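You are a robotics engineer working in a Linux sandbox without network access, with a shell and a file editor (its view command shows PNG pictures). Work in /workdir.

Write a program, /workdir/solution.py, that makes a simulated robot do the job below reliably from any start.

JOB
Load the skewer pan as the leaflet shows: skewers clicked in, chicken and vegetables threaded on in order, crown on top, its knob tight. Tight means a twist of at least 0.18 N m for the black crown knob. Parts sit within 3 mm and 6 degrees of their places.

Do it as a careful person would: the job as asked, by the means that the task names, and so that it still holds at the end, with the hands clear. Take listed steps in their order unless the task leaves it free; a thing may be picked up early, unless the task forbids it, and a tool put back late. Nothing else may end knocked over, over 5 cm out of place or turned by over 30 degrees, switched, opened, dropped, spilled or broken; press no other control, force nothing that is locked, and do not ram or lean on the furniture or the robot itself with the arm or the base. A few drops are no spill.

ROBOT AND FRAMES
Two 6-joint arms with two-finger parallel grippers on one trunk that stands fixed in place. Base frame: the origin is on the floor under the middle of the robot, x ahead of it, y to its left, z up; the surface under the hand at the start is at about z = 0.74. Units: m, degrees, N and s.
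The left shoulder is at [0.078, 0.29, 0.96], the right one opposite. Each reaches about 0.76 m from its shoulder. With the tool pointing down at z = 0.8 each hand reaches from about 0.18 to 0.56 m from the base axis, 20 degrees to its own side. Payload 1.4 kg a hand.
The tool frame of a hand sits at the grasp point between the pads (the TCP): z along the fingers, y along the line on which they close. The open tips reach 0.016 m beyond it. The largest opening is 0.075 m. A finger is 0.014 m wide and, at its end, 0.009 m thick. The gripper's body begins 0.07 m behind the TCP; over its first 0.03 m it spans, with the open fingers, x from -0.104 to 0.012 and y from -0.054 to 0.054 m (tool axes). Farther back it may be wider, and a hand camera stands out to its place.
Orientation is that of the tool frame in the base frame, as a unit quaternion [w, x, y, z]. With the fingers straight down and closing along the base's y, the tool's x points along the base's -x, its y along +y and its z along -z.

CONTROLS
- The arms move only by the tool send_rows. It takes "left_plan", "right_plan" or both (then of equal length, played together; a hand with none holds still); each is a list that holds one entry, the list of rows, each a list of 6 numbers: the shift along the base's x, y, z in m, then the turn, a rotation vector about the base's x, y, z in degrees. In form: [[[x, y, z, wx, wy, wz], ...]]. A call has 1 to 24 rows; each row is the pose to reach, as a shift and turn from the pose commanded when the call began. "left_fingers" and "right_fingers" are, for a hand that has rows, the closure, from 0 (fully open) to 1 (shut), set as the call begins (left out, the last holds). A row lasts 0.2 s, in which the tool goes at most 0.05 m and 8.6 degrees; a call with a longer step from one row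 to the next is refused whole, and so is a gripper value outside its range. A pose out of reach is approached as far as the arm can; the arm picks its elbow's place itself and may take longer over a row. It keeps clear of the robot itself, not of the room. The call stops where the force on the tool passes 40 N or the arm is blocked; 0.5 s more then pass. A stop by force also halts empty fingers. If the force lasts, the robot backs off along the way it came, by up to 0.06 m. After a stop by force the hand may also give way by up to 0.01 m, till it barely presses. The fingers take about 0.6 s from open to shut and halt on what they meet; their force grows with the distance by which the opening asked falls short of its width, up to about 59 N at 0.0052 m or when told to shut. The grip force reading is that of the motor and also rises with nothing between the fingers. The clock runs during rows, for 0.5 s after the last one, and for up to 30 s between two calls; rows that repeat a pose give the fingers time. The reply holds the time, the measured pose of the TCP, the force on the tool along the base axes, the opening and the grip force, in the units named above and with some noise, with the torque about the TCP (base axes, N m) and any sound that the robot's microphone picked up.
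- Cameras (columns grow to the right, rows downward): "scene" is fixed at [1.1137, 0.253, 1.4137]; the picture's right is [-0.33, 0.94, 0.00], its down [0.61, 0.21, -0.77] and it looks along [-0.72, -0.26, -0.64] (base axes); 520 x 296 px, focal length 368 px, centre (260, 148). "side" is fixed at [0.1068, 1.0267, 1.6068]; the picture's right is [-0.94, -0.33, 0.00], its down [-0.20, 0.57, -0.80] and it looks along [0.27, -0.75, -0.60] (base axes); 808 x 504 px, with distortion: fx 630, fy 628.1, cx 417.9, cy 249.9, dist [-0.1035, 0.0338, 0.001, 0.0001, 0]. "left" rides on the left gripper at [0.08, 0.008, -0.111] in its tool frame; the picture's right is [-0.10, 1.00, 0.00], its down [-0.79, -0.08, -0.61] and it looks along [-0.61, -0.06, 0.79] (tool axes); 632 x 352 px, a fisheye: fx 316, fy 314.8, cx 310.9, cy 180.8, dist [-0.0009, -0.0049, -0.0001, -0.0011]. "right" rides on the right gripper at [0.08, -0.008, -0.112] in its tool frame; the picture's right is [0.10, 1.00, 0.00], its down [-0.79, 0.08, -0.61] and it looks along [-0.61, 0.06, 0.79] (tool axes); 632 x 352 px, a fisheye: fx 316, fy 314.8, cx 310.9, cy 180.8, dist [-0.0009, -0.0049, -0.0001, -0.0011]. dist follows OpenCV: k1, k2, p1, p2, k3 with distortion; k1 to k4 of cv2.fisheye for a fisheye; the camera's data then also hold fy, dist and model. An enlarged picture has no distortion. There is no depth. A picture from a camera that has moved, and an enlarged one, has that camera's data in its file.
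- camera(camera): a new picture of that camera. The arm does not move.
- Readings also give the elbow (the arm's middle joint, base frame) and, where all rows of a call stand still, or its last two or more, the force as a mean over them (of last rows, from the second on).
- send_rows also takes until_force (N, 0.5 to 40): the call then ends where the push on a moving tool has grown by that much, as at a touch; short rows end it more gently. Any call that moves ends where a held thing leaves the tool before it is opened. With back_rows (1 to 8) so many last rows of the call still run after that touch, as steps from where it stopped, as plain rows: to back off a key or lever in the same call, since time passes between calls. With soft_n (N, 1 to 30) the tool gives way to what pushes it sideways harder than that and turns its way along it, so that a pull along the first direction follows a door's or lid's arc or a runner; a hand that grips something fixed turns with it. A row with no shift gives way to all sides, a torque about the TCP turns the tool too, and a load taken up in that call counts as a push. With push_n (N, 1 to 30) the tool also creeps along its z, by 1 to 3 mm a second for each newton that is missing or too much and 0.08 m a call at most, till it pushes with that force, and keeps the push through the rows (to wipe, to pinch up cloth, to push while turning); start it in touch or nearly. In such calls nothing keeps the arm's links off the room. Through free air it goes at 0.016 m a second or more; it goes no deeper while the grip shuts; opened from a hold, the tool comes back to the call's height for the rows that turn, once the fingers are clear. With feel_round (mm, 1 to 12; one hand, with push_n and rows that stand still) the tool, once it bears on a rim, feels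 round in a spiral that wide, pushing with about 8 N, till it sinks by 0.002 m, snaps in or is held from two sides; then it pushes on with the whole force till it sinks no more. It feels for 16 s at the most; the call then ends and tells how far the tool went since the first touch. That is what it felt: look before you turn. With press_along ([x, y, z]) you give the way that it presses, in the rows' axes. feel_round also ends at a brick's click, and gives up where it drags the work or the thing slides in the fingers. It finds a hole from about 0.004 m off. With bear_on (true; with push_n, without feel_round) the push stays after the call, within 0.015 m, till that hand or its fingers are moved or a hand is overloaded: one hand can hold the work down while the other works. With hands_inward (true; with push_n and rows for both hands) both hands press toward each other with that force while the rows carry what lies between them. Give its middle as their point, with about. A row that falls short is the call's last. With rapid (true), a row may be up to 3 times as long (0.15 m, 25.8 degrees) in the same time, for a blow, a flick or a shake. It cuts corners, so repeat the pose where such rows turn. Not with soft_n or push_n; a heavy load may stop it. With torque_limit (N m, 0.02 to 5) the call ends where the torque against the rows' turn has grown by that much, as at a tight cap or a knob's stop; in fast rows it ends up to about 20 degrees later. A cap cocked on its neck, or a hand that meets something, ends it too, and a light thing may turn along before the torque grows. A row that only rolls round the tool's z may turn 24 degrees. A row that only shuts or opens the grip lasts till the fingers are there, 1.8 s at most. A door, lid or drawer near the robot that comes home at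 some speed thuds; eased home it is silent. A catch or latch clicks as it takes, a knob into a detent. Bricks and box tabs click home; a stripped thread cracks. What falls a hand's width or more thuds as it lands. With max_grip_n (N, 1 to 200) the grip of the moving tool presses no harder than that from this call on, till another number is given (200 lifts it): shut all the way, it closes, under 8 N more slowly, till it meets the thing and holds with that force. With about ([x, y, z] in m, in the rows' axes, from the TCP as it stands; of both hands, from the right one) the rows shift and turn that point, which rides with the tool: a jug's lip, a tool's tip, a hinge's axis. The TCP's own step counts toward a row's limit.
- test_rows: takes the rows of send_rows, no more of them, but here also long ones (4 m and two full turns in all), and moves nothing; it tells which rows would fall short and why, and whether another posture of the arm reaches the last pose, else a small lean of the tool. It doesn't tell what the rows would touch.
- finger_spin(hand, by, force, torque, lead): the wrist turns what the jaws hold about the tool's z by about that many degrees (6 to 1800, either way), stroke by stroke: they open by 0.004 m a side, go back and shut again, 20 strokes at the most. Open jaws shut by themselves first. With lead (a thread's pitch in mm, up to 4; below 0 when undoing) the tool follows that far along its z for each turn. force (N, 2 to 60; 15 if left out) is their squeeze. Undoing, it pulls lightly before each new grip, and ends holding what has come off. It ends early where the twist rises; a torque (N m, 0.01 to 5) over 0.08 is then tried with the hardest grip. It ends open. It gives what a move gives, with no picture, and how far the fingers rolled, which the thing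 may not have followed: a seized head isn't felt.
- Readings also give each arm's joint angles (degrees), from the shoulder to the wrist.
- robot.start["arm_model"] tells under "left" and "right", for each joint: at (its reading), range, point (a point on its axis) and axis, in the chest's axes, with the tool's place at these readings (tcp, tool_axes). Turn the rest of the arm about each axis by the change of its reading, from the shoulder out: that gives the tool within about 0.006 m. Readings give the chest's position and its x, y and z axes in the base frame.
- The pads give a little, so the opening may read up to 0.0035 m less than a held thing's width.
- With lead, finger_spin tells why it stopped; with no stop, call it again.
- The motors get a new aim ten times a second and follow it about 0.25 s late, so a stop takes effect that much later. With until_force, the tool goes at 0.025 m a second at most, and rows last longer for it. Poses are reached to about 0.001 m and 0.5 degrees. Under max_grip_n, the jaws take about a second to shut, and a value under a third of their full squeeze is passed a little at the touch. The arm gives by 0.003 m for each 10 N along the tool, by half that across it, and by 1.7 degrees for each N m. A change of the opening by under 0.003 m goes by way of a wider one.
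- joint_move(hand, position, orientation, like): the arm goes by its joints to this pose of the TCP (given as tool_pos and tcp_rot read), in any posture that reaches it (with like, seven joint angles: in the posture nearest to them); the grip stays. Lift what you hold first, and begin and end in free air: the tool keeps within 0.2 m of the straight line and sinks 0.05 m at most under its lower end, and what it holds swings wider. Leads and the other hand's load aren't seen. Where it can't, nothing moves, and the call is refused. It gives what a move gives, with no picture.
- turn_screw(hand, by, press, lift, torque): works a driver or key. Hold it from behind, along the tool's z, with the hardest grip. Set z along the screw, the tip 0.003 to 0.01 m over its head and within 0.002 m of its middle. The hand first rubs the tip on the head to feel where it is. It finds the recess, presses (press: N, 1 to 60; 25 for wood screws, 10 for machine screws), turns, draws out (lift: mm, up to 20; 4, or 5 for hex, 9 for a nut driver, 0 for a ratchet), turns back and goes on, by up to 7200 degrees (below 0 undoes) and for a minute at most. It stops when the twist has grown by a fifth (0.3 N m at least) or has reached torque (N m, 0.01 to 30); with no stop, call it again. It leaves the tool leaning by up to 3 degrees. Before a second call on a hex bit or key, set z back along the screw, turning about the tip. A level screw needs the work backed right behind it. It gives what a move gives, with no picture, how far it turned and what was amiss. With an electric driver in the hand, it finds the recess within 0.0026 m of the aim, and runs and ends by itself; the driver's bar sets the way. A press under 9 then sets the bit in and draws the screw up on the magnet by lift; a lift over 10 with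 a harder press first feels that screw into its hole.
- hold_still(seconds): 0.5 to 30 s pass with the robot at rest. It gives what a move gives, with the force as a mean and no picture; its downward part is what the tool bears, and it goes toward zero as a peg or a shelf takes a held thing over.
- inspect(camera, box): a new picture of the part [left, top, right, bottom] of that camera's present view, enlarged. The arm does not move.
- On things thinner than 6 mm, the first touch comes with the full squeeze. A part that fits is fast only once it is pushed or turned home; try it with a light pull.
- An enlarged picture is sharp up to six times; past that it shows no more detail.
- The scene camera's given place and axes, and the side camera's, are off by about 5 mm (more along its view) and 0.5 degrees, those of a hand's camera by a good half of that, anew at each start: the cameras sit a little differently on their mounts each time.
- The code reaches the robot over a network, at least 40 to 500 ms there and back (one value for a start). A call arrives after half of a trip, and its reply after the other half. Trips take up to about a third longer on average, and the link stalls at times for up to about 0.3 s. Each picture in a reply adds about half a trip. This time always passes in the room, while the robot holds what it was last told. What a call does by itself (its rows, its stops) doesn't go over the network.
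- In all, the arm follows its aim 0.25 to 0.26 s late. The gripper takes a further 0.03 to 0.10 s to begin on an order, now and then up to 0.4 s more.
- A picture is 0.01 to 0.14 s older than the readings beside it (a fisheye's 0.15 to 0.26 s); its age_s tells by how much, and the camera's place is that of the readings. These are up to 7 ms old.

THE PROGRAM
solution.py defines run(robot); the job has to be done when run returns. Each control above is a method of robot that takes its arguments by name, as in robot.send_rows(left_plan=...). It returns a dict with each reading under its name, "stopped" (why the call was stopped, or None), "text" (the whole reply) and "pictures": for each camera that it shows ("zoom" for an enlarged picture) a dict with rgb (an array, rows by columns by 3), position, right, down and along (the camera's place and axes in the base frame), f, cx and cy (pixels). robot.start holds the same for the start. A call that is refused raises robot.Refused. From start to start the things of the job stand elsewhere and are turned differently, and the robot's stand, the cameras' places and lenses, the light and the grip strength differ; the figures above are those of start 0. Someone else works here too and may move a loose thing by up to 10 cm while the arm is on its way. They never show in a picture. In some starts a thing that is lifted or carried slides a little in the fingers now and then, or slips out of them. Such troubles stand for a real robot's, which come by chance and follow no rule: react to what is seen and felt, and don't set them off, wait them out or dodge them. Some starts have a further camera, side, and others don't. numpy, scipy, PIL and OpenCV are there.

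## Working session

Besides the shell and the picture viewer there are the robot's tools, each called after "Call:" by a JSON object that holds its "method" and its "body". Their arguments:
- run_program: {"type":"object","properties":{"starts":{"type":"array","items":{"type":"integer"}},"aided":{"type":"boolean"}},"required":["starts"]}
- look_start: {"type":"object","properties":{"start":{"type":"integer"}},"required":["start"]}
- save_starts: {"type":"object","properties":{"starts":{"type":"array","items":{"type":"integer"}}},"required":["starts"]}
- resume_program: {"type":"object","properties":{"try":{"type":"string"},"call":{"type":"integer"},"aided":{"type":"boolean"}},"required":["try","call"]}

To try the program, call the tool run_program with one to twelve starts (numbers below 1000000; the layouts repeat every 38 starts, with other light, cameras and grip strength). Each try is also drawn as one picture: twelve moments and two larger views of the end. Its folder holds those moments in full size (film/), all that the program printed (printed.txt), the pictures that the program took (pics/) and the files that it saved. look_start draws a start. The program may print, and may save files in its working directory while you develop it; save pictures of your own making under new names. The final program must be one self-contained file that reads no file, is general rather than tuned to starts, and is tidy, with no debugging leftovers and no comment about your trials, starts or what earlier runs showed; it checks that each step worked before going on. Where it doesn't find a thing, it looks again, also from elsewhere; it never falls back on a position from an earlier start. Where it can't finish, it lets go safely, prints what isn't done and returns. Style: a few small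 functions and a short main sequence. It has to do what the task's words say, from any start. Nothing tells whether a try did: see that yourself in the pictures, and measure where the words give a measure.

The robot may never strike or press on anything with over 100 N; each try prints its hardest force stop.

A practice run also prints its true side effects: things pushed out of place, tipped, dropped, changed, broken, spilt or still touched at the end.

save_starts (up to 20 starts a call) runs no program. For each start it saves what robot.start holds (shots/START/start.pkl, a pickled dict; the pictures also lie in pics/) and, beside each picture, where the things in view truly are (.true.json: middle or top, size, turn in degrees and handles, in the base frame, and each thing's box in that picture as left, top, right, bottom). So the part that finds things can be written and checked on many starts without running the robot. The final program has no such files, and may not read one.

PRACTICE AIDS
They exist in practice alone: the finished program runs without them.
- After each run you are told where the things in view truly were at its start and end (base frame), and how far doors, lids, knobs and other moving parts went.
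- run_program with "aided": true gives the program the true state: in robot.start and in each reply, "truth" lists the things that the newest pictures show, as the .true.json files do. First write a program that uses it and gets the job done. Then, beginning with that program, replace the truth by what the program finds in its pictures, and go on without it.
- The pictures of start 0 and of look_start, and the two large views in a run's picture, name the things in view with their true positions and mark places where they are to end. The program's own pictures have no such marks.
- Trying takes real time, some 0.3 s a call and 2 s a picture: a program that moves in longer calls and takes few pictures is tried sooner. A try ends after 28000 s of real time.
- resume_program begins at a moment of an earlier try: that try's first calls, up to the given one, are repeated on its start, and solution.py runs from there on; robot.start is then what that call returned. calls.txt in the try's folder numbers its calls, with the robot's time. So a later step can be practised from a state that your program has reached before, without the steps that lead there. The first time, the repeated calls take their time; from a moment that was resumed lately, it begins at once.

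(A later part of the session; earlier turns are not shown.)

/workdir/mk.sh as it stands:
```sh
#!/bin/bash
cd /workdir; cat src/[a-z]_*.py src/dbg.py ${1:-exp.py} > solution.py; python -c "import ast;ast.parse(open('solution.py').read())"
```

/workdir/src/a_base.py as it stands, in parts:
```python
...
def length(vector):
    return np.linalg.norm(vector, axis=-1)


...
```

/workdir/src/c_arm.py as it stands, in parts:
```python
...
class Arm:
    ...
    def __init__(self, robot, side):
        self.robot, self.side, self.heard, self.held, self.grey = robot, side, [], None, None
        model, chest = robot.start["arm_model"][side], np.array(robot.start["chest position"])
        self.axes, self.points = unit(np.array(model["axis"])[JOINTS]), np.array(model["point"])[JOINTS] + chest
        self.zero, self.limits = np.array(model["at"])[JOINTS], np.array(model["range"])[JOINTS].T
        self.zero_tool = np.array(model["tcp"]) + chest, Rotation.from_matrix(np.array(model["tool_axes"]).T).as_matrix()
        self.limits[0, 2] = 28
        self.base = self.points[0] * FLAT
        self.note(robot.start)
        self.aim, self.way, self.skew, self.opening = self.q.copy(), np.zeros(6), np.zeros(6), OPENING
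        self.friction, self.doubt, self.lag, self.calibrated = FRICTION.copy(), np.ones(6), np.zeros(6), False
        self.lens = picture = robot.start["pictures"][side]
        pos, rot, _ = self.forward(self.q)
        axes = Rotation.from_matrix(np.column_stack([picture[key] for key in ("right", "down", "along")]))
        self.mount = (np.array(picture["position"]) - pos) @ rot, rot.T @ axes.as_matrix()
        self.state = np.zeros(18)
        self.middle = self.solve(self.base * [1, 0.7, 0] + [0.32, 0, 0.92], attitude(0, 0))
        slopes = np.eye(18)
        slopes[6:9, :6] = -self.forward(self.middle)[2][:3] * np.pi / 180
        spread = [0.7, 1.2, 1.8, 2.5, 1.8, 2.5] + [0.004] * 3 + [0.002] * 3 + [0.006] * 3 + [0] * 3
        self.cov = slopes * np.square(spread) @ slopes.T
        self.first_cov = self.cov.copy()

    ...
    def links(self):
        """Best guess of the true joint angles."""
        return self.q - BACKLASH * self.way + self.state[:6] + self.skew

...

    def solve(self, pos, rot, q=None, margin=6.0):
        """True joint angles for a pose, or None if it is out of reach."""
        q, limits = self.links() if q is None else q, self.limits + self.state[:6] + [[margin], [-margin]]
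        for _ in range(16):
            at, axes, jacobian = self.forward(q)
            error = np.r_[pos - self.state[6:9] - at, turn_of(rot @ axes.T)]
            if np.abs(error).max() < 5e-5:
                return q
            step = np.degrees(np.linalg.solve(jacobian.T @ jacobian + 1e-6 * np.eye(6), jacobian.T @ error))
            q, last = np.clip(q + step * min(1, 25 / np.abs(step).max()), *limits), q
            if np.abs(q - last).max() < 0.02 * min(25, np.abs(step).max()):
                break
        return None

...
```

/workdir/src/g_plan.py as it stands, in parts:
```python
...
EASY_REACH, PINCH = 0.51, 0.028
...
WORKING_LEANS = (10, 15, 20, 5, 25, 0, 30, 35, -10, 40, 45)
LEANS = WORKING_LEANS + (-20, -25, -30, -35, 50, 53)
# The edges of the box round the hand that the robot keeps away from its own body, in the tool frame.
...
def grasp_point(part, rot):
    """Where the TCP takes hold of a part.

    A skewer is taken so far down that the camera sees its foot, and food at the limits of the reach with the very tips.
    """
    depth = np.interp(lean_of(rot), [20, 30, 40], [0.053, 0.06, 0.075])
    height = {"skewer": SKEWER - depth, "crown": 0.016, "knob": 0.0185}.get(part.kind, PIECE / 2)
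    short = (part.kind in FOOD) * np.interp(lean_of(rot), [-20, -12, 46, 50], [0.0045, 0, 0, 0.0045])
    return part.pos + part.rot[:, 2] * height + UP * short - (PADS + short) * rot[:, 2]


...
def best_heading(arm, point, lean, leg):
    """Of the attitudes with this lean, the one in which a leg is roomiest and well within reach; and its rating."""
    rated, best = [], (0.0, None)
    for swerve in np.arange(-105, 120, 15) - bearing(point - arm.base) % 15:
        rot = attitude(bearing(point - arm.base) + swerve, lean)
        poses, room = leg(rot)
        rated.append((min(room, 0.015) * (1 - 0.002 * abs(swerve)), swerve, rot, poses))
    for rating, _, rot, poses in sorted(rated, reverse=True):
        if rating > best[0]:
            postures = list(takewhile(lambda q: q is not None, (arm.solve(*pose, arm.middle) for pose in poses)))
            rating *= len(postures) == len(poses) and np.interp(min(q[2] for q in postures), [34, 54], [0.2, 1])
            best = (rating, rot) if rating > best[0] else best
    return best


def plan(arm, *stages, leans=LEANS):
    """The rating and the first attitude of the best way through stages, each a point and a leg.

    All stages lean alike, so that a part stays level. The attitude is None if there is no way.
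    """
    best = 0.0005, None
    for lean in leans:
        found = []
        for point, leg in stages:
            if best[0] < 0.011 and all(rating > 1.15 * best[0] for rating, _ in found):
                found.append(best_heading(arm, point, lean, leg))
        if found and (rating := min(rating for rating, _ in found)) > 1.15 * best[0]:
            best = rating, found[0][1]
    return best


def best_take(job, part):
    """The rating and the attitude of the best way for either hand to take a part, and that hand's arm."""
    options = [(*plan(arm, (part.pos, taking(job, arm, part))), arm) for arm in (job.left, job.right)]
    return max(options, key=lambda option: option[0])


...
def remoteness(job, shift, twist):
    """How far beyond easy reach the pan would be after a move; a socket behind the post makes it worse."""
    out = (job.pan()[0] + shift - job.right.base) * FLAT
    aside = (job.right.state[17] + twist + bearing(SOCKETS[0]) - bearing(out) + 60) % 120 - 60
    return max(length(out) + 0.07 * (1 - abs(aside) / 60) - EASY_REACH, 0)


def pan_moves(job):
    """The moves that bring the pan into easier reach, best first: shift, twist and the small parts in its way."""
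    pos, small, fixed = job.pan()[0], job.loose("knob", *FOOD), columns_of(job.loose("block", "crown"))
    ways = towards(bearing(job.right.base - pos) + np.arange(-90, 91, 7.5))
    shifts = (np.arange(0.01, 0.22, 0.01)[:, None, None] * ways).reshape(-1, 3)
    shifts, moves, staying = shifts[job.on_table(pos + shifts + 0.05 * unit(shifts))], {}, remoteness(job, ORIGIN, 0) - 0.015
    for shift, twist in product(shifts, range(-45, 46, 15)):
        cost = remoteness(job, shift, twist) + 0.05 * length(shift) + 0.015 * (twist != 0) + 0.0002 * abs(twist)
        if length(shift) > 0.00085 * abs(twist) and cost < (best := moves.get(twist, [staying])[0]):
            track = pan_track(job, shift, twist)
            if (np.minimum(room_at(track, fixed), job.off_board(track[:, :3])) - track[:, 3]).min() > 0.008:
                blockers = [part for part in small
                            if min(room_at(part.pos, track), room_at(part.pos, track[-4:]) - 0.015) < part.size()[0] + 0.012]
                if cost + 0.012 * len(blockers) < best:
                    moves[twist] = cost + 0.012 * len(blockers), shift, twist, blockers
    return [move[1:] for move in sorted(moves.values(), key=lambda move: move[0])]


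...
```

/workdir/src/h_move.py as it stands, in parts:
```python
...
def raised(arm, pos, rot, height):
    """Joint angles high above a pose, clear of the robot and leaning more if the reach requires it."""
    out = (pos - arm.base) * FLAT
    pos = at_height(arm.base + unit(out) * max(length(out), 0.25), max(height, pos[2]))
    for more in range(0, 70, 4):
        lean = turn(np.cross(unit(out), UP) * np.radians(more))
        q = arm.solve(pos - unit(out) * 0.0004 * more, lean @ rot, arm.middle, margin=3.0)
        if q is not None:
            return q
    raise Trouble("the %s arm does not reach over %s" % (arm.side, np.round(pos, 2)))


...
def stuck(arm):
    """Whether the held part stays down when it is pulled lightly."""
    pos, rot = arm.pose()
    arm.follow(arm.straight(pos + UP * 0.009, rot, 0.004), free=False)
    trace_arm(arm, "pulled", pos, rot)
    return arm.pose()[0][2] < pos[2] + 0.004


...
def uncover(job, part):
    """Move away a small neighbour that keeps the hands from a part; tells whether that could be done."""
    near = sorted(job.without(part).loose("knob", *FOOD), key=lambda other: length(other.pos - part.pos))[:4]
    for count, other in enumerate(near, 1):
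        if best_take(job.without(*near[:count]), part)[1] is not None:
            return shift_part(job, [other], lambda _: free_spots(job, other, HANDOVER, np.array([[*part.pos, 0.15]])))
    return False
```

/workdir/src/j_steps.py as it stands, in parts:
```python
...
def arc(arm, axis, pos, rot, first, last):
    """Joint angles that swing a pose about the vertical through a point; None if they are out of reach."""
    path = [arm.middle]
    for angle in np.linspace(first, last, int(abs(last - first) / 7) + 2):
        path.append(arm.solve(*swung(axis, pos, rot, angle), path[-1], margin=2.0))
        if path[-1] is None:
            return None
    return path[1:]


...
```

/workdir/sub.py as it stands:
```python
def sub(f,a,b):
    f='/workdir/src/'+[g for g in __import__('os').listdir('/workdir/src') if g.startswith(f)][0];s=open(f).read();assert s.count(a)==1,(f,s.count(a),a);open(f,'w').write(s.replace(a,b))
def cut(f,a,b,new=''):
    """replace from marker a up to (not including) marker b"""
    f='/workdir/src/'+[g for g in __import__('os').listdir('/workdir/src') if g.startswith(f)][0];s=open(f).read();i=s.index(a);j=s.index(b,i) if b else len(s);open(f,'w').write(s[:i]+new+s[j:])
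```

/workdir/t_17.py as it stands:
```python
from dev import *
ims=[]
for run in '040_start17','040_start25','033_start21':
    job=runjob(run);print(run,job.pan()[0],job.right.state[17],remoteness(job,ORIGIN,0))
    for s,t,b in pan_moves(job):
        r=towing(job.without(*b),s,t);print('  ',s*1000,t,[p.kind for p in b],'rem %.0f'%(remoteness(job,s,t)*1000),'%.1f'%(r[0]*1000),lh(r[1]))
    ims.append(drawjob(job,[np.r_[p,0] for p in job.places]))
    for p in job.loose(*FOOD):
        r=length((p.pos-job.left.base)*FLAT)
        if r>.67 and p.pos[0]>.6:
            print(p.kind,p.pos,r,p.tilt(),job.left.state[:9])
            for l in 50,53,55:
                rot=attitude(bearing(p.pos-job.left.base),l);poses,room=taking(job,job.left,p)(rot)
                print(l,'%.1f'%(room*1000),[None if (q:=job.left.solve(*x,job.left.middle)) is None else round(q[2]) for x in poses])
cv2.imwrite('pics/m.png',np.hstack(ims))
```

View /workdir/pics/m.png

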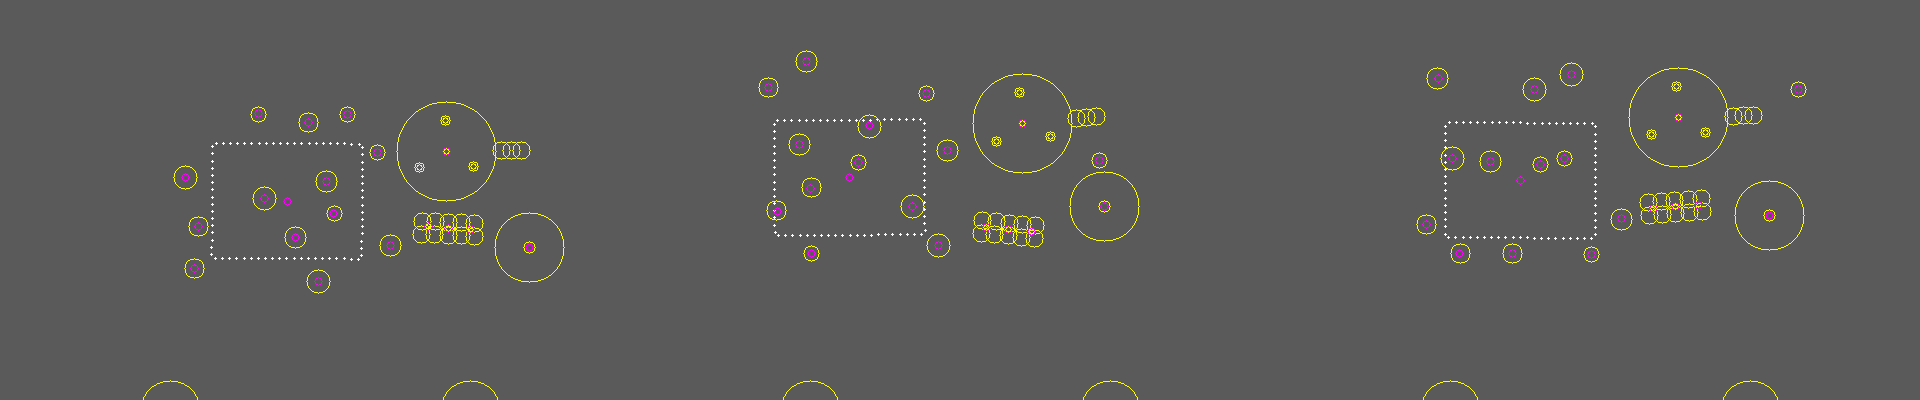

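```bash
cd /workdir; cat > ed.py <<'EOF'
from sub import *
sub('c_','        self.limits[0, 2] = 28\n','')
sub('c_','''    def solve(self, pos, rot, q=None, margin=6.0):
        """True joint angles for a pose, or None if it is out of reach."""
        q, limits = self.links() if q is None else q, self.limits + self.state[:6] + [[margin], [-margin]]
''','''    def solve(self, pos, rot, q=None, margin=6.0, bend=None):
        """True joint angles for a pose, or None if it is out of reach; the elbow keeps some bend."""
        q, limits = self.links() if q is None else q, self.limits + self.state[:6] + [[margin], [-margin]]
        limits[0, 2] = bend or 22 + 2 * margin
''')
sub('h_','arm.middle, margin=3.0)','arm.middle, margin=3.0, bend=33)')
sub('j_','path[-1], margin=2.0))','path[-1], margin=2.0, bend=31))')
sub('g_','''            postures = list(takewhile(lambda q: q is not None, (arm.solve(*pose, arm.middle) for pose in poses)))
            rating *= len(postures) == len(poses) and np.interp(min(q[2] for q in postures), [34, 54], [0.2, 1])''','''            postures = list(takewhile(lambda q: q is not None, (arm.solve(*pose, arm.middle, bend=27) for pose in poses)))
            rating *= len(postures) == len(poses) and np.interp(min(q[2] for q in postures), [27, 34, 54], [0.15, 0.2, 1])''')
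sub('g_','(-20, -25, -30, -35, 50, 53)','(-20, -25, -30, -35, 49, 52, 54)')
sub('g_','[-20, -12, 46, 50]','[-20, -12, 46, 49]')
sub('g_','best = 0.0005, None','best = 0.0003, None')
sub('g_','''    return max(length(out) + 0.07 * (1 - abs(aside) / 60) - EASY_REACH, 0)''','''    return np.interp(length(out) + 0.07 * (1 - abs(aside) / 60) - EASY_REACH, [0, 0.04, 1], [0, 0.04, 2])''')
sub('g_','''cost + 0.012 * len(blockers) < best''','''cost + 0.008 * len(blockers) < best''')
sub('g_','''cost + 0.012 * len(blockers), shift''','''cost + 0.008 * len(blockers), shift''')
sub('h_','''    for count, other in enumerate(near, 1):
''','''    for count, other in enumerate(near if best_take(job, part)[1] is None else [], 1):
''')
EOF
python ed.py; ./mk.sh; timeout 300 python t_17.py | grep -v "^5[035] "; (timeout 250 python simplan.py 040_start17 > o1.txt 2>&1 &  timeout 250 python simplan.py 033_start23 > o2.txt 2>&1; wait); cat o1.txt o2.txt
```

```text
040_start17 [ 0.58 -0.25  0.74] 271.13627882599025 0.110370270812999
   [-13.97  26.55  -0.00] -30 ['knob'] rem 25 0.3 None
   [-8.83 39.01 -0.00] 45 ['knob'] rem 33 0.3 None
   [-13.97  26.55  -0.00] -15 ['knob'] rem 45 0.3 None
   [-13.97  26.55  -0.00] 30 ['knob'] rem 44 11.1 (40, -30)
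   [-13.97  26.55  -0.00] 0 ['knob'] rem 81 14.7 (25, 15)
carrot [ 0.65 -0.05  0.75] 0.6896103344960494 2.786570761884043 [-0.27  0.20 -0.24  0.60 -0.32 -1.77  0.00 -0.00 -0.00]
040_start25 [ 0.63 -0.12  0.74] 275.22470294806396 0.2552879257062935
   [-69.02 -11.65  -0.00] 45 [] rem 65 0.3 None
   [-69.02 -11.65  -0.00] 0 ['knob'] rem 111 13.6 (40, 30)
   [-69.02 -11.65  -0.00] 30 [] rem 101 0.3 None
   [-63.71  77.07  -0.00] -30 ['courgette'] rem 99 0.5 (40, 30)
   [-57.34  69.37  -0.00] -45 ['knob', 'courgette'] rem 95 0.3 None
   [-65.91  61.29  -0.00] -15 ['courgette'] rem 120 2.3 (49, 45)
   [-69.02 -11.65  -0.00] 15 ['knob'] rem 137 0.3 None
carrot [0.69 0.07 0.75] 0.6755045655336515 2.9859442183172713 [-0.32  0.11 -1.09 -5.13 -0.07 -1.43 -0.02 -0.00 -0.00]
courgette [0.76 0.31 0.74] 0.6976131320382293 1.1863778239312026 [-0.32  0.11 -1.09 -5.13 -0.07 -1.43 -0.02 -0.00 -0.00]
033_start21 [ 0.64 -0.16  0.74] 272.01962171217644 0.2606244108598648
   [-38.42  11.12  -0.00] -45 [] rem 79 2.2 (40, 30)
   [-40.10 -91.61  -0.00] 45 ['knob'] rem 77 6.5 (10, -75)
   [-38.42  11.12  -0.00] -30 [] rem 114 2.4 (40, 30)
   [-40.10 -91.61  -0.00] 30 ['knob'] rem 113 5.1 (20, -60)
   [-40.10 -91.61  -0.00] -15 [] rem 132 0.3 None
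   [-40.10 -91.61  -0.00] 0 [] rem 168 11.4 (40, 30)
   [-40.10 -91.61  -0.00] 15 ['knob'] rem 149 0.3 None
squash [0.73 0.06 0.74] 0.7136283098796646 0.4869449439939765 [ 0.16  1.14 -1.32  4.53  3.03 -2.80  0.01 -0.01 -0.00]
040_start17 150s  kno40>40 (s30 t30) pan0.51 rem44| | ske40, ske20, ske10, squ35, cou30, chi35, car35, Lchi45>40 chi30, cou15, cou35, Lcar40>30 car30, squ15, chi49>49 chi35, Lsqu10>15 squ30, car45>40 car20, cro25, kno35,
033_start23 183s  kno10>25 (s120 t0) pan0.47 rem5| | ske25, ske10, ske10, Lsqu10>10 squ25, Lchi30>25 chi15, cou15, car25, Lcou20>15 cou15, Lchi10>10 chi20, Lcou20>20 cou25, Lsqu10>10 squ15, Lcar10>10 car20, Lchi15>15 chi25, Lcar10>10 car15, Lsqu5>5 squ20, cro15, kno25,
```

```bash
cd /workdir
cat exp.py; ./mk.sh
```

```text
(no output)
```

Call:
{"method": "run_program", "body": {"starts": [39,41,42,43,44,45,46,47,48,49,50,51], "aided": true}}

```text
start 39: the program crashed; ended at 11 s after 5 calls; force stops 0; side effects: none; picture: runs/041_start39/film.png
truly, at the start (base frame, m): skewer pan middle [0.513, -0.083, 0.821], turned -90.0 degrees; squash round middle [0.298, 0.103, 0.756], turned -36.0 degrees; chicken chunk middle [0.256, 0.283, 0.751], turned -109.0 degrees; courgette round middle [0.297, 0.361, 0.758], turned 87.0 degrees; carrot round middle [0.515, 0.31, 0.761], turned 136.0 degrees; courgette round middle [0.608, 0.213, 0.751], turned -122.0 degrees; chicken chunk middle [0.608, 0.322, 0.751], turned -69.0 degrees; courgette round middle [0.545, 0.138, 0.759], turned -133.0 degrees; squash round middle [0.473, 0.121, 0.761], turned -3.0 degrees; carrot round middle [0.458, 0.379, 0.761], turned 141.0 degrees; chicken chunk middle [0.301, 0.47, 0.751], turned 12.0 degrees; carrot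 round middle [0.394, 0.084, 0.751], turned 80.0 degrees; squash round middle [0.435, 0.464, 0.751], turned 57.0 degrees; three-armed crown middle [0.325, -0.221, 0.749], turned 170.0 degrees; steel skewer middle [0.316, 0.021, 0.823], turned -90.0 degrees; steel skewer middle [0.317, -0.024, 0.823], turned -90.0 degrees
truly, at the end (base frame, m): skewer pan middle [0.513, -0.083, 0.821], turned -90.0 degrees; squash round middle [0.298, 0.103, 0.756], turned -36.0 degrees; chicken chunk middle [0.256, 0.283, 0.751], turned -109.0 degrees; courgette round middle [0.297, 0.361, 0.758], turned 87.0 degrees; carrot round middle [0.515, 0.31, 0.761], turned 136.0 degrees; courgette round middle [0.608, 0.213, 0.751], turned -122.0 degrees; chicken chunk middle [0.608, 0.322, 0.751], turned -69.0 degrees; courgette round middle [0.545, 0.138, 0.759], turned -133.0 degrees; squash round middle [0.473, 0.121, 0.761], turned -3.0 degrees; carrot round middle [0.458, 0.379, 0.761], turned 141.0 degrees; chicken chunk middle [0.301, 0.47, 0.751], turned 12.0 degrees; carrot round middle [0.394, 0.084, 0.751], turned 80.0 degrees; squash round middle [0.435, 0.464, 0.751], turned 57.0 degrees; three-armed crown middle [0.325, -0.221, 0.749], turned 170.0 degrees; steel skewer middle [0.316, 0.021, 0.823], turned -90.0 degrees; steel skewer middle [0.317, -0.024, 0.823], turned -90.0 degrees
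Traceback (most recent call last):
  File "solution.py", line 1837, in run
    take_stock(job)
    ~~~~~~~~~~^^^^^
  File "solution.py", line 1816, in take_stock
    survey(job)
    ~~~~~~^^^^^
  File "solution.py", line 1523, in survey
    find_pan(job)
    ~~~~~~~~^^^^^
  File "solution.py", line 1458, in find_pan
    if len(views) < 3 and (found := next(filter(None, (spot_pan(job, view) for view in overlooks(job, arm))), None)):
                                    ~~~~^^^^^^^^^^^^^^^^^^^^^^^^^^^^^^^^^^^^^^^^^^^^^^^^^^^^^^^^^^^^^^^^^^^^^^^^^^^
  File "solution.py", line 1458, in <genexpr>
    if len(views) < 3 and (found := next(filter(None, (spot_pan(job, view) for view in overlooks(job, arm))), None)):
                                                                                       ~~~~~~~~~^^^^^^^^^^
  File "solution.py", line 1423, in overlooks
    yield overview(arm)
          ~~~~~~~~^^^^^
  File "solution.py", line 1427, in overview
    view = arm.look()
  File "solution.py", line 1888, in _look2
    v=_look(s,*a,**k);v.n=Spy.n;LOG.append(dict(n=Spy.n,zoom=bool(a),side=s.side,pos=v.pos,axes=v.axes,tool=s.pose(),gap=s.gap,q=s.links(),state=s.state.copy(),cov=s.cov.copy(),truth=Spy.me.last.get('truth')))
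  File "solution.py", line 439, in look
    self.note(self.robot.camera(camera=self.side))
    ~~~~~~~~~^^^^^^^^^^^^^^^^^^^^^^^^^^^^^^^^^^^^^
  File "solution.py", line 277, in note
    self.q = np.array(reply[self.side + "_joint angles"])[JOINTS]
                      ~~~~~^^^^^^^^^^^^^^^^^^^^^^^^^^^^^
KeyError: 'right_joint angles'

start 41: the program crashed; ended at 11 s after 4 calls; force stops 0; side effects: none; picture: runs/041_start41/film.png
truly, at the start (base frame, m): skewer pan middle [0.49, -0.093, 0.821], turned -96.0 degrees; squash round middle [0.582, 0.1, 0.751], turned -38.0 degrees; chicken chunk middle [0.233, 0.225, 0.751], turned -20.0 degrees; courgette round middle [0.441, 0.318, 0.761], turned -16.0 degrees; carrot round middle [0.604, 0.287, 0.751], turned 152.0 degrees; courgette round middle [0.643, 0.419, 0.751], turned 96.0 degrees; chicken chunk middle [0.338, 0.466, 0.751], turned -44.0 degrees; courgette round middle [0.232, 0.352, 0.751], turned -159.0 degrees; squash round middle [0.448, 0.153, 0.761], turned 92.0 degrees; carrot round middle [0.475, 0.081, 0.751], turned -176.0 degrees; chicken chunk middle [0.268, 0.429, 0.756], turned 162.0 degrees; carrot round middle [0.334, 0.272, 0.761], turned 124.0 degrees; squash round middle [0.248, 0.145, 0.758], turned -74.0 degrees; three-armed crown middle [0.293, -0.217, 0.749], turned -80.0 degrees; steel skewer middle [0.307, -0.014, 0.823], turned -117.0 degrees; steel skewer middle [0.286, -0.054, 0.823], turned -117.0 degrees
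truly, at the end (base frame, m): skewer pan middle [0.49, -0.093, 0.821], turned -96.0 degrees; squash round middle [0.582, 0.1, 0.751], turned -38.0 degrees; chicken chunk middle [0.233, 0.225, 0.751], turned -20.0 degrees; courgette round middle [0.441, 0.318, 0.761], turned -16.0 degrees; carrot round middle [0.604, 0.287, 0.751], turned 152.0 degrees; courgette round middle [0.643, 0.419, 0.751], turned 96.0 degrees; chicken chunk middle [0.338, 0.466, 0.751], turned -44.0 degrees; courgette round middle [0.232, 0.352, 0.751], turned -159.0 degrees; squash round middle [0.448, 0.153, 0.761], turned 92.0 degrees; carrot round middle [0.475, 0.081, 0.751], turned -176.0 degrees; chicken chunk middle [0.268, 0.429, 0.756], turned 162.0 degrees; carrot round middle [0.334, 0.272, 0.761], turned 124.0 degrees; squash round middle [0.248, 0.145, 0.758], turned -74.0 degrees; three-armed crown middle [0.293, -0.217, 0.749], turned -80.0 degrees; steel skewer middle [0.307, -0.014, 0.823], turned -117.0 degrees; steel skewer middle [0.286, -0.054, 0.823], turned -117.0 degrees
Traceback (most recent call last):
  File "solution.py", line 1837, in run
    take_stock(job)
    ~~~~~~~~~~^^^^^
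  File "solution.py", line 1816, in take_stock
    survey(job)
    ~~~~~~^^^^^
  File "solution.py", line 1523, in survey
    find_pan(job)
    ~~~~~~~~^^^^^
  File "solution.py", line 1458, in find_pan
    if len(views) < 3 and (found := next(filter(None, (spot_pan(job, view) for view in overlooks(job, arm))), None)):
                                    ~~~~^^^^^^^^^^^^^^^^^^^^^^^^^^^^^^^^^^^^^^^^^^^^^^^^^^^^^^^^^^^^^^^^^^^^^^^^^^^
  File "solution.py", line 1458, in <genexpr>
    if len(views) < 3 and (found := next(filter(None, (spot_pan(job, view) for view in overlooks(job, arm))), None)):
                                                                                       ~~~~~~~~~^^^^^^^^^^
  File "solution.py", line 1423, in overlooks
    yield overview(arm)
          ~~~~~~~~^^^^^
  File "solution.py", line 1427, in overview
    view = arm.look()
  File "solution.py", line 1888, in _look2
    v=_look(s,*a,**k);v.n=Spy.n;LOG.append(dict(n=Spy.n,zoom=bool(a),side=s.side,pos=v.pos,axes=v.axes,tool=s.pose(),gap=s.gap,q=s.links(),state=s.state.copy(),cov=s.cov.copy(),truth=Spy.me.last.get('truth')))
  File "solution.py", line 439, in look
    self.note(self.robot.camera(camera=self.side))
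    ~~~~~~~~~^^^^^^^^^^^^^^^^^^^^^^^^^^^^^^^^^^^^^
  File "solution.py", line 277, in note
    self.q = np.array(reply[self.side + "_joint angles"])[JOINTS]
                      ~~~~~^^^^^^^^^^^^^^^^^^^^^^^^^^^^^
KeyError: 'right_joint angles'

start 42: the program crashed; ended at 11 s after 5 calls; force stops 0; side effects: none; picture: runs/041_start42/film.png
truly, at the start (base frame, m): skewer pan middle [0.444, -0.214, 0.821], turned -97.0 degrees; squash round middle [0.179, -0.037, 0.751], turned -174.0 degrees; chicken chunk middle [0.271, 0.359, 0.751], turned 110.0 degrees; courgette round middle [0.198, 0.225, 0.758], turned 49.0 degrees; carrot round middle [0.527, 0.092, 0.751], turned -160.0 degrees; courgette round middle [0.396, 0.291, 0.761], turned -15.0 degrees; chicken chunk middle [0.21, 0.069, 0.761], turned 36.0 degrees; courgette round middle [0.497, 0.161, 0.751], turned 118.0 degrees; squash round middle [0.261, -0.044, 0.751], turned 104.0 degrees; carrot round middle [0.353, -0.037, 0.751], turned -98.0 degrees; chicken chunk middle [0.187, 0.35, 0.751], turned 116.0 degrees; carrot round middle [0.326, 0.091, 0.761], turned 39.0 degrees; squash round middle [0.516, -0.004, 0.751], turned 93.0 degrees; three-armed crown middle [0.246, -0.32, 0.749], turned -91.0 degrees; steel skewer middle [0.221, -0.124, 0.823], turned -98.0 degrees; steel skewer middle [0.215, -0.168, 0.823], turned -98.0 degrees
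truly, at the end (base frame, m): skewer pan middle [0.444, -0.214, 0.821], turned -97.0 degrees; squash round middle [0.179, -0.037, 0.751], turned -174.0 degrees; chicken chunk middle [0.271, 0.359, 0.751], turned 110.0 degrees; courgette round middle [0.198, 0.225, 0.758], turned 49.0 degrees; carrot round middle [0.527, 0.092, 0.751], turned -160.0 degrees; courgette round middle [0.396, 0.291, 0.761], turned -15.0 degrees; chicken chunk middle [0.21, 0.069, 0.761], turned 36.0 degrees; courgette round middle [0.497, 0.161, 0.751], turned 118.0 degrees; squash round middle [0.261, -0.044, 0.751], turned 104.0 degrees; carrot round middle [0.353, -0.037, 0.751], turned -98.0 degrees; chicken chunk middle [0.187, 0.35, 0.751], turned 116.0 degrees; carrot round middle [0.326, 0.091, 0.761], turned 39.0 degrees; squash round middle [0.516, -0.004, 0.751], turned 93.0 degrees; three-armed crown middle [0.246, -0.32, 0.749], turned -91.0 degrees; steel skewer middle [0.221, -0.124, 0.823], turned -98.0 degrees; steel skewer middle [0.215, -0.168, 0.823], turned -98.0 degrees
Traceback (most recent call last):
  File "solution.py", line 1837, in run
    take_stock(job)
    ~~~~~~~~~~^^^^^
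  File "solution.py", line 1816, in take_stock
    survey(job)
    ~~~~~~^^^^^
  File "solution.py", line 1523, in survey
    find_pan(job)
    ~~~~~~~~^^^^^
  File "solution.py", line 1458, in find_pan
    if len(views) < 3 and (found := next(filter(None, (spot_pan(job, view) for view in overlooks(job, arm))), None)):
                                    ~~~~^^^^^^^^^^^^^^^^^^^^^^^^^^^^^^^^^^^^^^^^^^^^^^^^^^^^^^^^^^^^^^^^^^^^^^^^^^^
  File "solution.py", line 1458, in <genexpr>
    if len(views) < 3 and (found := next(filter(None, (spot_pan(job, view) for view in overlooks(job, arm))), None)):
                                                                                       ~~~~~~~~~^^^^^^^^^^
  File "solution.py", line 1423, in overlooks
    yield overview(arm)
          ~~~~~~~~^^^^^
  File "solution.py", line 1427, in overview
    view = arm.look()
  File "solution.py", line 1888, in _look2
    v=_look(s,*a,**k);v.n=Spy.n;LOG.append(dict(n=Spy.n,zoom=bool(a),side=s.side,pos=v.pos,axes=v.axes,tool=s.pose(),gap=s.gap,q=s.links(),state=s.state.copy(),cov=s.cov.copy(),truth=Spy.me.last.get('truth')))
  File "solution.py", line 439, in look
    self.note(self.robot.camera(camera=self.side))
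    ~~~~~~~~~^^^^^^^^^^^^^^^^^^^^^^^^^^^^^^^^^^^^^
  File "solution.py", line 277, in note
    self.q = np.array(reply[self.side + "_joint angles"])[JOINTS]
                      ~~~~~^^^^^^^^^^^^^^^^^^^^^^^^^^^^^
KeyError: 'right_joint angles'

start 43: the program crashed; ended at 11 s after 5 calls; force stops 0; side effects: none; picture: runs/041_start43/film.png
truly, at the start (base frame, m): skewer pan middle [0.559, -0.137, 0.821], turned -89.0 degrees; squash round middle [0.395, 0.093, 0.761], turned -63.0 degrees; chicken chunk middle [0.464, 0.118, 0.761], turned 90.0 degrees; courgette round middle [0.438, 0.216, 0.761], turned -170.0 degrees; carrot round middle [0.553, 0.229, 0.761], turned -67.0 degrees; courgette round middle [0.519, 0.419, 0.751], turned -103.0 degrees; chicken chunk middle [0.287, 0.265, 0.751], turned 11.0 degrees; courgette round middle [0.29, 0.347, 0.751], turned -79.0 degrees; squash round middle [0.433, 0.347, 0.761], turned 117.0 degrees; carrot round middle [0.274, 0.074, 0.751], turned 82.0 degrees; chicken chunk middle [0.445, 0.421, 0.751], turned 26.0 degrees; carrot round middle [0.551, 0.322, 0.761], turned -172.0 degrees; squash round middle [0.606, 0.058, 0.751], turned 2.0 degrees; three-armed crown middle [0.343, -0.302, 0.749], turned -83.0 degrees; steel skewer middle [0.347, -0.043, 0.823], turned -91.0 degrees; steel skewer middle [0.347, -0.088, 0.823], turned -91.0 degrees
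truly, at the end (base frame, m): skewer pan middle [0.559, -0.137, 0.821], turned -89.0 degrees; squash round middle [0.395, 0.093, 0.761], turned -63.0 degrees; chicken chunk middle [0.464, 0.118, 0.761], turned 90.0 degrees; courgette round middle [0.438, 0.216, 0.761], turned -170.0 degrees; carrot round middle [0.553, 0.229, 0.761], turned -67.0 degrees; courgette round middle [0.519, 0.419, 0.751], turned -103.0 degrees; chicken chunk middle [0.287, 0.265, 0.751], turned 11.0 degrees; courgette round middle [0.29, 0.347, 0.751], turned -79.0 degrees; squash round middle [0.433, 0.347, 0.761], turned 117.0 degrees; carrot round middle [0.274, 0.074, 0.751], turned 82.0 degrees; chicken chunk middle [0.445, 0.421, 0.751], turned 26.0 degrees; carrot round middle [0.551, 0.322, 0.761], turned -172.0 degrees; squash round middle [0.606, 0.058, 0.751], turned 2.0 degrees; three-armed crown middle [0.343, -0.302, 0.749], turned -83.0 degrees; steel skewer middle [0.347, -0.043, 0.823], turned -91.0 degrees; steel skewer middle [0.347, -0.088, 0.823], turned -91.0 degrees
Traceback (most recent call last):
  File "solution.py", line 1837, in run
    take_stock(job)
    ~~~~~~~~~~^^^^^
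  File "solution.py", line 1816, in take_stock
    survey(job)
    ~~~~~~^^^^^
  File "solution.py", line 1523, in survey
    find_pan(job)
    ~~~~~~~~^^^^^
  File "solution.py", line 1458, in find_pan
    if len(views) < 3 and (found := next(filter(None, (spot_pan(job, view) for view in overlooks(job, arm))), None)):
                                    ~~~~^^^^^^^^^^^^^^^^^^^^^^^^^^^^^^^^^^^^^^^^^^^^^^^^^^^^^^^^^^^^^^^^^^^^^^^^^^^
  File "solution.py", line 1458, in <genexpr>
    if len(views) < 3 and (found := next(filter(None, (spot_pan(job, view) for view in overlooks(job, arm))), None)):
                                                                                       ~~~~~~~~~^^^^^^^^^^
  File "solution.py", line 1423, in overlooks
    yield overview(arm)
          ~~~~~~~~^^^^^
  File "solution.py", line 1427, in overview
    view = arm.look()
  File "solution.py", line 1888, in _look2
    v=_look(s,*a,**k);v.n=Spy.n;LOG.append(dict(n=Spy.n,zoom=bool(a),side=s.side,pos=v.pos,axes=v.axes,tool=s.pose(),gap=s.gap,q=s.links(),state=s.state.copy(),cov=s.cov.copy(),truth=Spy.me.last.get('truth')))
  File "solution.py", line 439, in look
    self.note(self.robot.camera(camera=self.side))
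    ~~~~~~~~~^^^^^^^^^^^^^^^^^^^^^^^^^^^^^^^^^^^^^
  File "solution.py", line 277, in note
    self.q = np.array(reply[self.side + "_joint angles"])[JOINTS]
                      ~~~~~^^^^^^^^^^^^^^^^^^^^^^^^^^^^^
KeyError: 'right_joint angles'

start 44: the program crashed; ended at 9 s after 3 calls; force stops 0; side effects: none; picture: runs/041_start44/film.png
truly, at the start (base frame, m): skewer pan middle [0.513, -0.233, 0.821], turned -90.0 degrees; squash round middle [0.35, -0.083, 0.751], turned 112.0 degrees; chicken chunk middle [0.604, 0.312, 0.751], turned -98.0 degrees; courgette round middle [0.375, 0.168, 0.761], turned -5.0 degrees; carrot round middle [0.276, 0.212, 0.751], turned -148.0 degrees; courgette round middle [0.348, 0.079, 0.761], turned 146.0 degrees; chicken chunk middle [0.586, 0.228, 0.751], turned 138.0 degrees; courgette round middle [0.429, 0.067, 0.761], turned -149.0 degrees; squash round middle [0.636, 0.0, 0.751], turned 37.0 degrees; carrot round middle [0.515, -0.066, 0.751], turned 45.0 degrees; chicken chunk middle [0.337, 0.315, 0.751], turned -114.0 degrees; carrot round middle [0.453, 0.138, 0.761], turned -35.0 degrees; squash round middle [0.426, -0.05, 0.756], turned -164.0 degrees; three-armed crown middle [0.341, -0.413, 0.749], turned -98.0 degrees; steel skewer middle [0.33, -0.168, 0.823], turned -65.0 degrees; steel skewer middle [0.349, -0.209, 0.823], turned -65.0 degrees
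truly, at the end (base frame, m): skewer pan middle [0.513, -0.233, 0.821], turned -90.0 degrees; squash round middle [0.35, -0.083, 0.751], turned 112.0 degrees; chicken chunk middle [0.604, 0.312, 0.751], turned -98.0 degrees; courgette round middle [0.375, 0.168, 0.761], turned -5.0 degrees; carrot round middle [0.276, 0.212, 0.751], turned -148.0 degrees; courgette round middle [0.348, 0.079, 0.761], turned 146.0 degrees; chicken chunk middle [0.586, 0.228, 0.751], turned 138.0 degrees; courgette round middle [0.429, 0.067, 0.761], turned -149.0 degrees; squash round middle [0.636, 0.0, 0.751], turned 37.0 degrees; carrot round middle [0.515, -0.066, 0.751], turned 45.0 degrees; chicken chunk middle [0.337, 0.315, 0.751], turned -114.0 degrees; carrot round middle [0.453, 0.138, 0.761], turned -35.0 degrees; squash round middle [0.426, -0.05, 0.756], turned -164.0 degrees; three-armed crown middle [0.341, -0.413, 0.749], turned -98.0 degrees; steel skewer middle [0.33, -0.168, 0.823], turned -65.0 degrees; steel skewer middle [0.349, -0.209, 0.823], turned -65.0 degrees
Traceback (most recent call last):
  File "solution.py", line 1837, in run
    take_stock(job)
    ~~~~~~~~~~^^^^^
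  File "solution.py", line 1816, in take_stock
    survey(job)
    ~~~~~~^^^^^
  File "solution.py", line 1523, in survey
    find_pan(job)
    ~~~~~~~~^^^^^
  File "solution.py", line 1458, in find_pan
    if len(views) < 3 and (found := next(filter(None, (spot_pan(job, view) for view in overlooks(job, arm))), None)):
                                    ~~~~^^^^^^^^^^^^^^^^^^^^^^^^^^^^^^^^^^^^^^^^^^^^^^^^^^^^^^^^^^^^^^^^^^^^^^^^^^^
  File "solution.py", line 1458, in <genexpr>
    if len(views) < 3 and (found := next(filter(None, (spot_pan(job, view) for view in overlooks(job, arm))), None)):
                                                                                       ~~~~~~~~~^^^^^^^^^^
  File "solution.py", line 1423, in overlooks
    yield overview(arm)
          ~~~~~~~~^^^^^
  File "solution.py", line 1427, in overview
    view = arm.look()
  File "solution.py", line 1888, in _look2
    v=_look(s,*a,**k);v.n=Spy.n;LOG.append(dict(n=Spy.n,zoom=bool(a),side=s.side,pos=v.pos,axes=v.axes,tool=s.pose(),gap=s.gap,q=s.links(),state=s.state.copy(),cov=s.cov.copy(),truth=Spy.me.last.get('truth')))
  File "solution.py", line 439, in look
    self.note(self.robot.camera(camera=self.side))
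    ~~~~~~~~~^^^^^^^^^^^^^^^^^^^^^^^^^^^^^^^^^^^^^
  File "solution.py", line 277, in note
    self.q = np.array(reply[self.side + "_joint angles"])[JOINTS]
                      ~~~~~^^^^^^^^^^^^^^^^^^^^^^^^^^^^^
KeyError: 'right_joint angles'

start 45: the program crashed; ended at 11 s after 4 calls; force stops 0; side effects: none; picture: runs/041_start45/film.png
truly, at the start (base frame, m): skewer pan middle [0.593, -0.192, 0.821], turned -98.0 degrees; squash round middle [0.345, 0.058, 0.757], turned 32.0 degrees; chicken chunk middle [0.52, 0.071, 0.761], turned -114.0 degrees; courgette round middle [0.615, 0.202, 0.751], turned 37.0 degrees; carrot round middle [0.384, 0.361, 0.751], turned -146.0 degrees; courgette round middle [0.513, 0.171, 0.761], turned 139.0 degrees; chicken chunk middle [0.666, 0.29, 0.751], turned 164.0 degrees; courgette round middle [0.405, 0.288, 0.761], turned -103.0 degrees; squash round middle [0.676, 0.081, 0.751], turned -174.0 degrees; carrot round middle [0.633, -0.01, 0.751], turned -167.0 degrees; chicken chunk middle [0.32, 0.253, 0.751], turned -40.0 degrees; carrot round middle [0.469, 0.375, 0.751], turned -140.0 degrees; squash round middle [0.544, 0.274, 0.761], turned -88.0 degrees; three-armed crown middle [0.385, -0.346, 0.749], turned -90.0 degrees; steel skewer middle [0.382, -0.099, 0.823], turned -75.0 degrees; steel skewer middle [0.394, -0.143, 0.823], turned -75.0 degrees
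truly, at the end (base frame, m): skewer pan middle [0.593, -0.192, 0.821], turned -98.0 degrees; squash round middle [0.345, 0.058, 0.757], turned 32.0 degrees; chicken chunk middle [0.52, 0.071, 0.761], turned -114.0 degrees; courgette round middle [0.615, 0.202, 0.751], turned 37.0 degrees; carrot round middle [0.384, 0.361, 0.751], turned -146.0 degrees; courgette round middle [0.513, 0.171, 0.761], turned 139.0 degrees; chicken chunk middle [0.666, 0.29, 0.751], turned 164.0 degrees; courgette round middle [0.405, 0.288, 0.761], turned -103.0 degrees; squash round middle [0.676, 0.081, 0.751], turned -174.0 degrees; carrot round middle [0.633, -0.01, 0.751], turned -167.0 degrees; chicken chunk middle [0.32, 0.253, 0.751], turned -40.0 degrees; carrot round middle [0.469, 0.375, 0.751], turned -140.0 degrees; squash round middle [0.544, 0.274, 0.761], turned -88.0 degrees; three-armed crown middle [0.385, -0.346, 0.749], turned -90.0 degrees; steel skewer middle [0.382, -0.099, 0.823], turned -75.0 degrees; steel skewer middle [0.394, -0.143, 0.823], turned -75.0 degrees
Traceback (most recent call last):
  File "solution.py", line 1837, in run
    take_stock(job)
    ~~~~~~~~~~^^^^^
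  File "solution.py", line 1816, in take_stock
    survey(job)
    ~~~~~~^^^^^
  File "solution.py", line 1523, in survey
    find_pan(job)
    ~~~~~~~~^^^^^
  File "solution.py", line 1458, in find_pan
    if len(views) < 3 and (found := next(filter(None, (spot_pan(job, view) for view in overlooks(job, arm))), None)):
                                    ~~~~^^^^^^^^^^^^^^^^^^^^^^^^^^^^^^^^^^^^^^^^^^^^^^^^^^^^^^^^^^^^^^^^^^^^^^^^^^^
  File "solution.py", line 1458, in <genexpr>
    if len(views) < 3 and (found := next(filter(None, (spot_pan(job, view) for view in overlooks(job, arm))), None)):
                                                                                       ~~~~~~~~~^^^^^^^^^^
  File "solution.py", line 1423, in overlooks
    yield overview(arm)
          ~~~~~~~~^^^^^
  File "solution.py", line 1427, in overview
    view = arm.look()
  File "solution.py", line 1888, in _look2
    v=_look(s,*a,**k);v.n=Spy.n;LOG.append(dict(n=Spy.n,zoom=bool(a),side=s.side,pos=v.pos,axes=v.axes,tool=s.pose(),gap=s.gap,q=s.links(),state=s.state.copy(),cov=s.cov.copy(),truth=Spy.me.last.get('truth')))
  File "solution.py", line 439, in look
    self.note(self.robot.camera(camera=self.side))
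    ~~~~~~~~~^^^^^^^^^^^^^^^^^^^^^^^^^^^^^^^^^^^^^
  File "solution.py", line 277, in note
    self.q = np.array(reply[self.side + "_joint angles"])[JOINTS]
                      ~~~~~^^^^^^^^^^^^^^^^^^^^^^^^^^^^^
KeyError: 'right_joint angles'

start 46: the program crashed; ended at 10 s after 3 calls; force stops 0; side effects: none; picture: runs/041_start46/film.png
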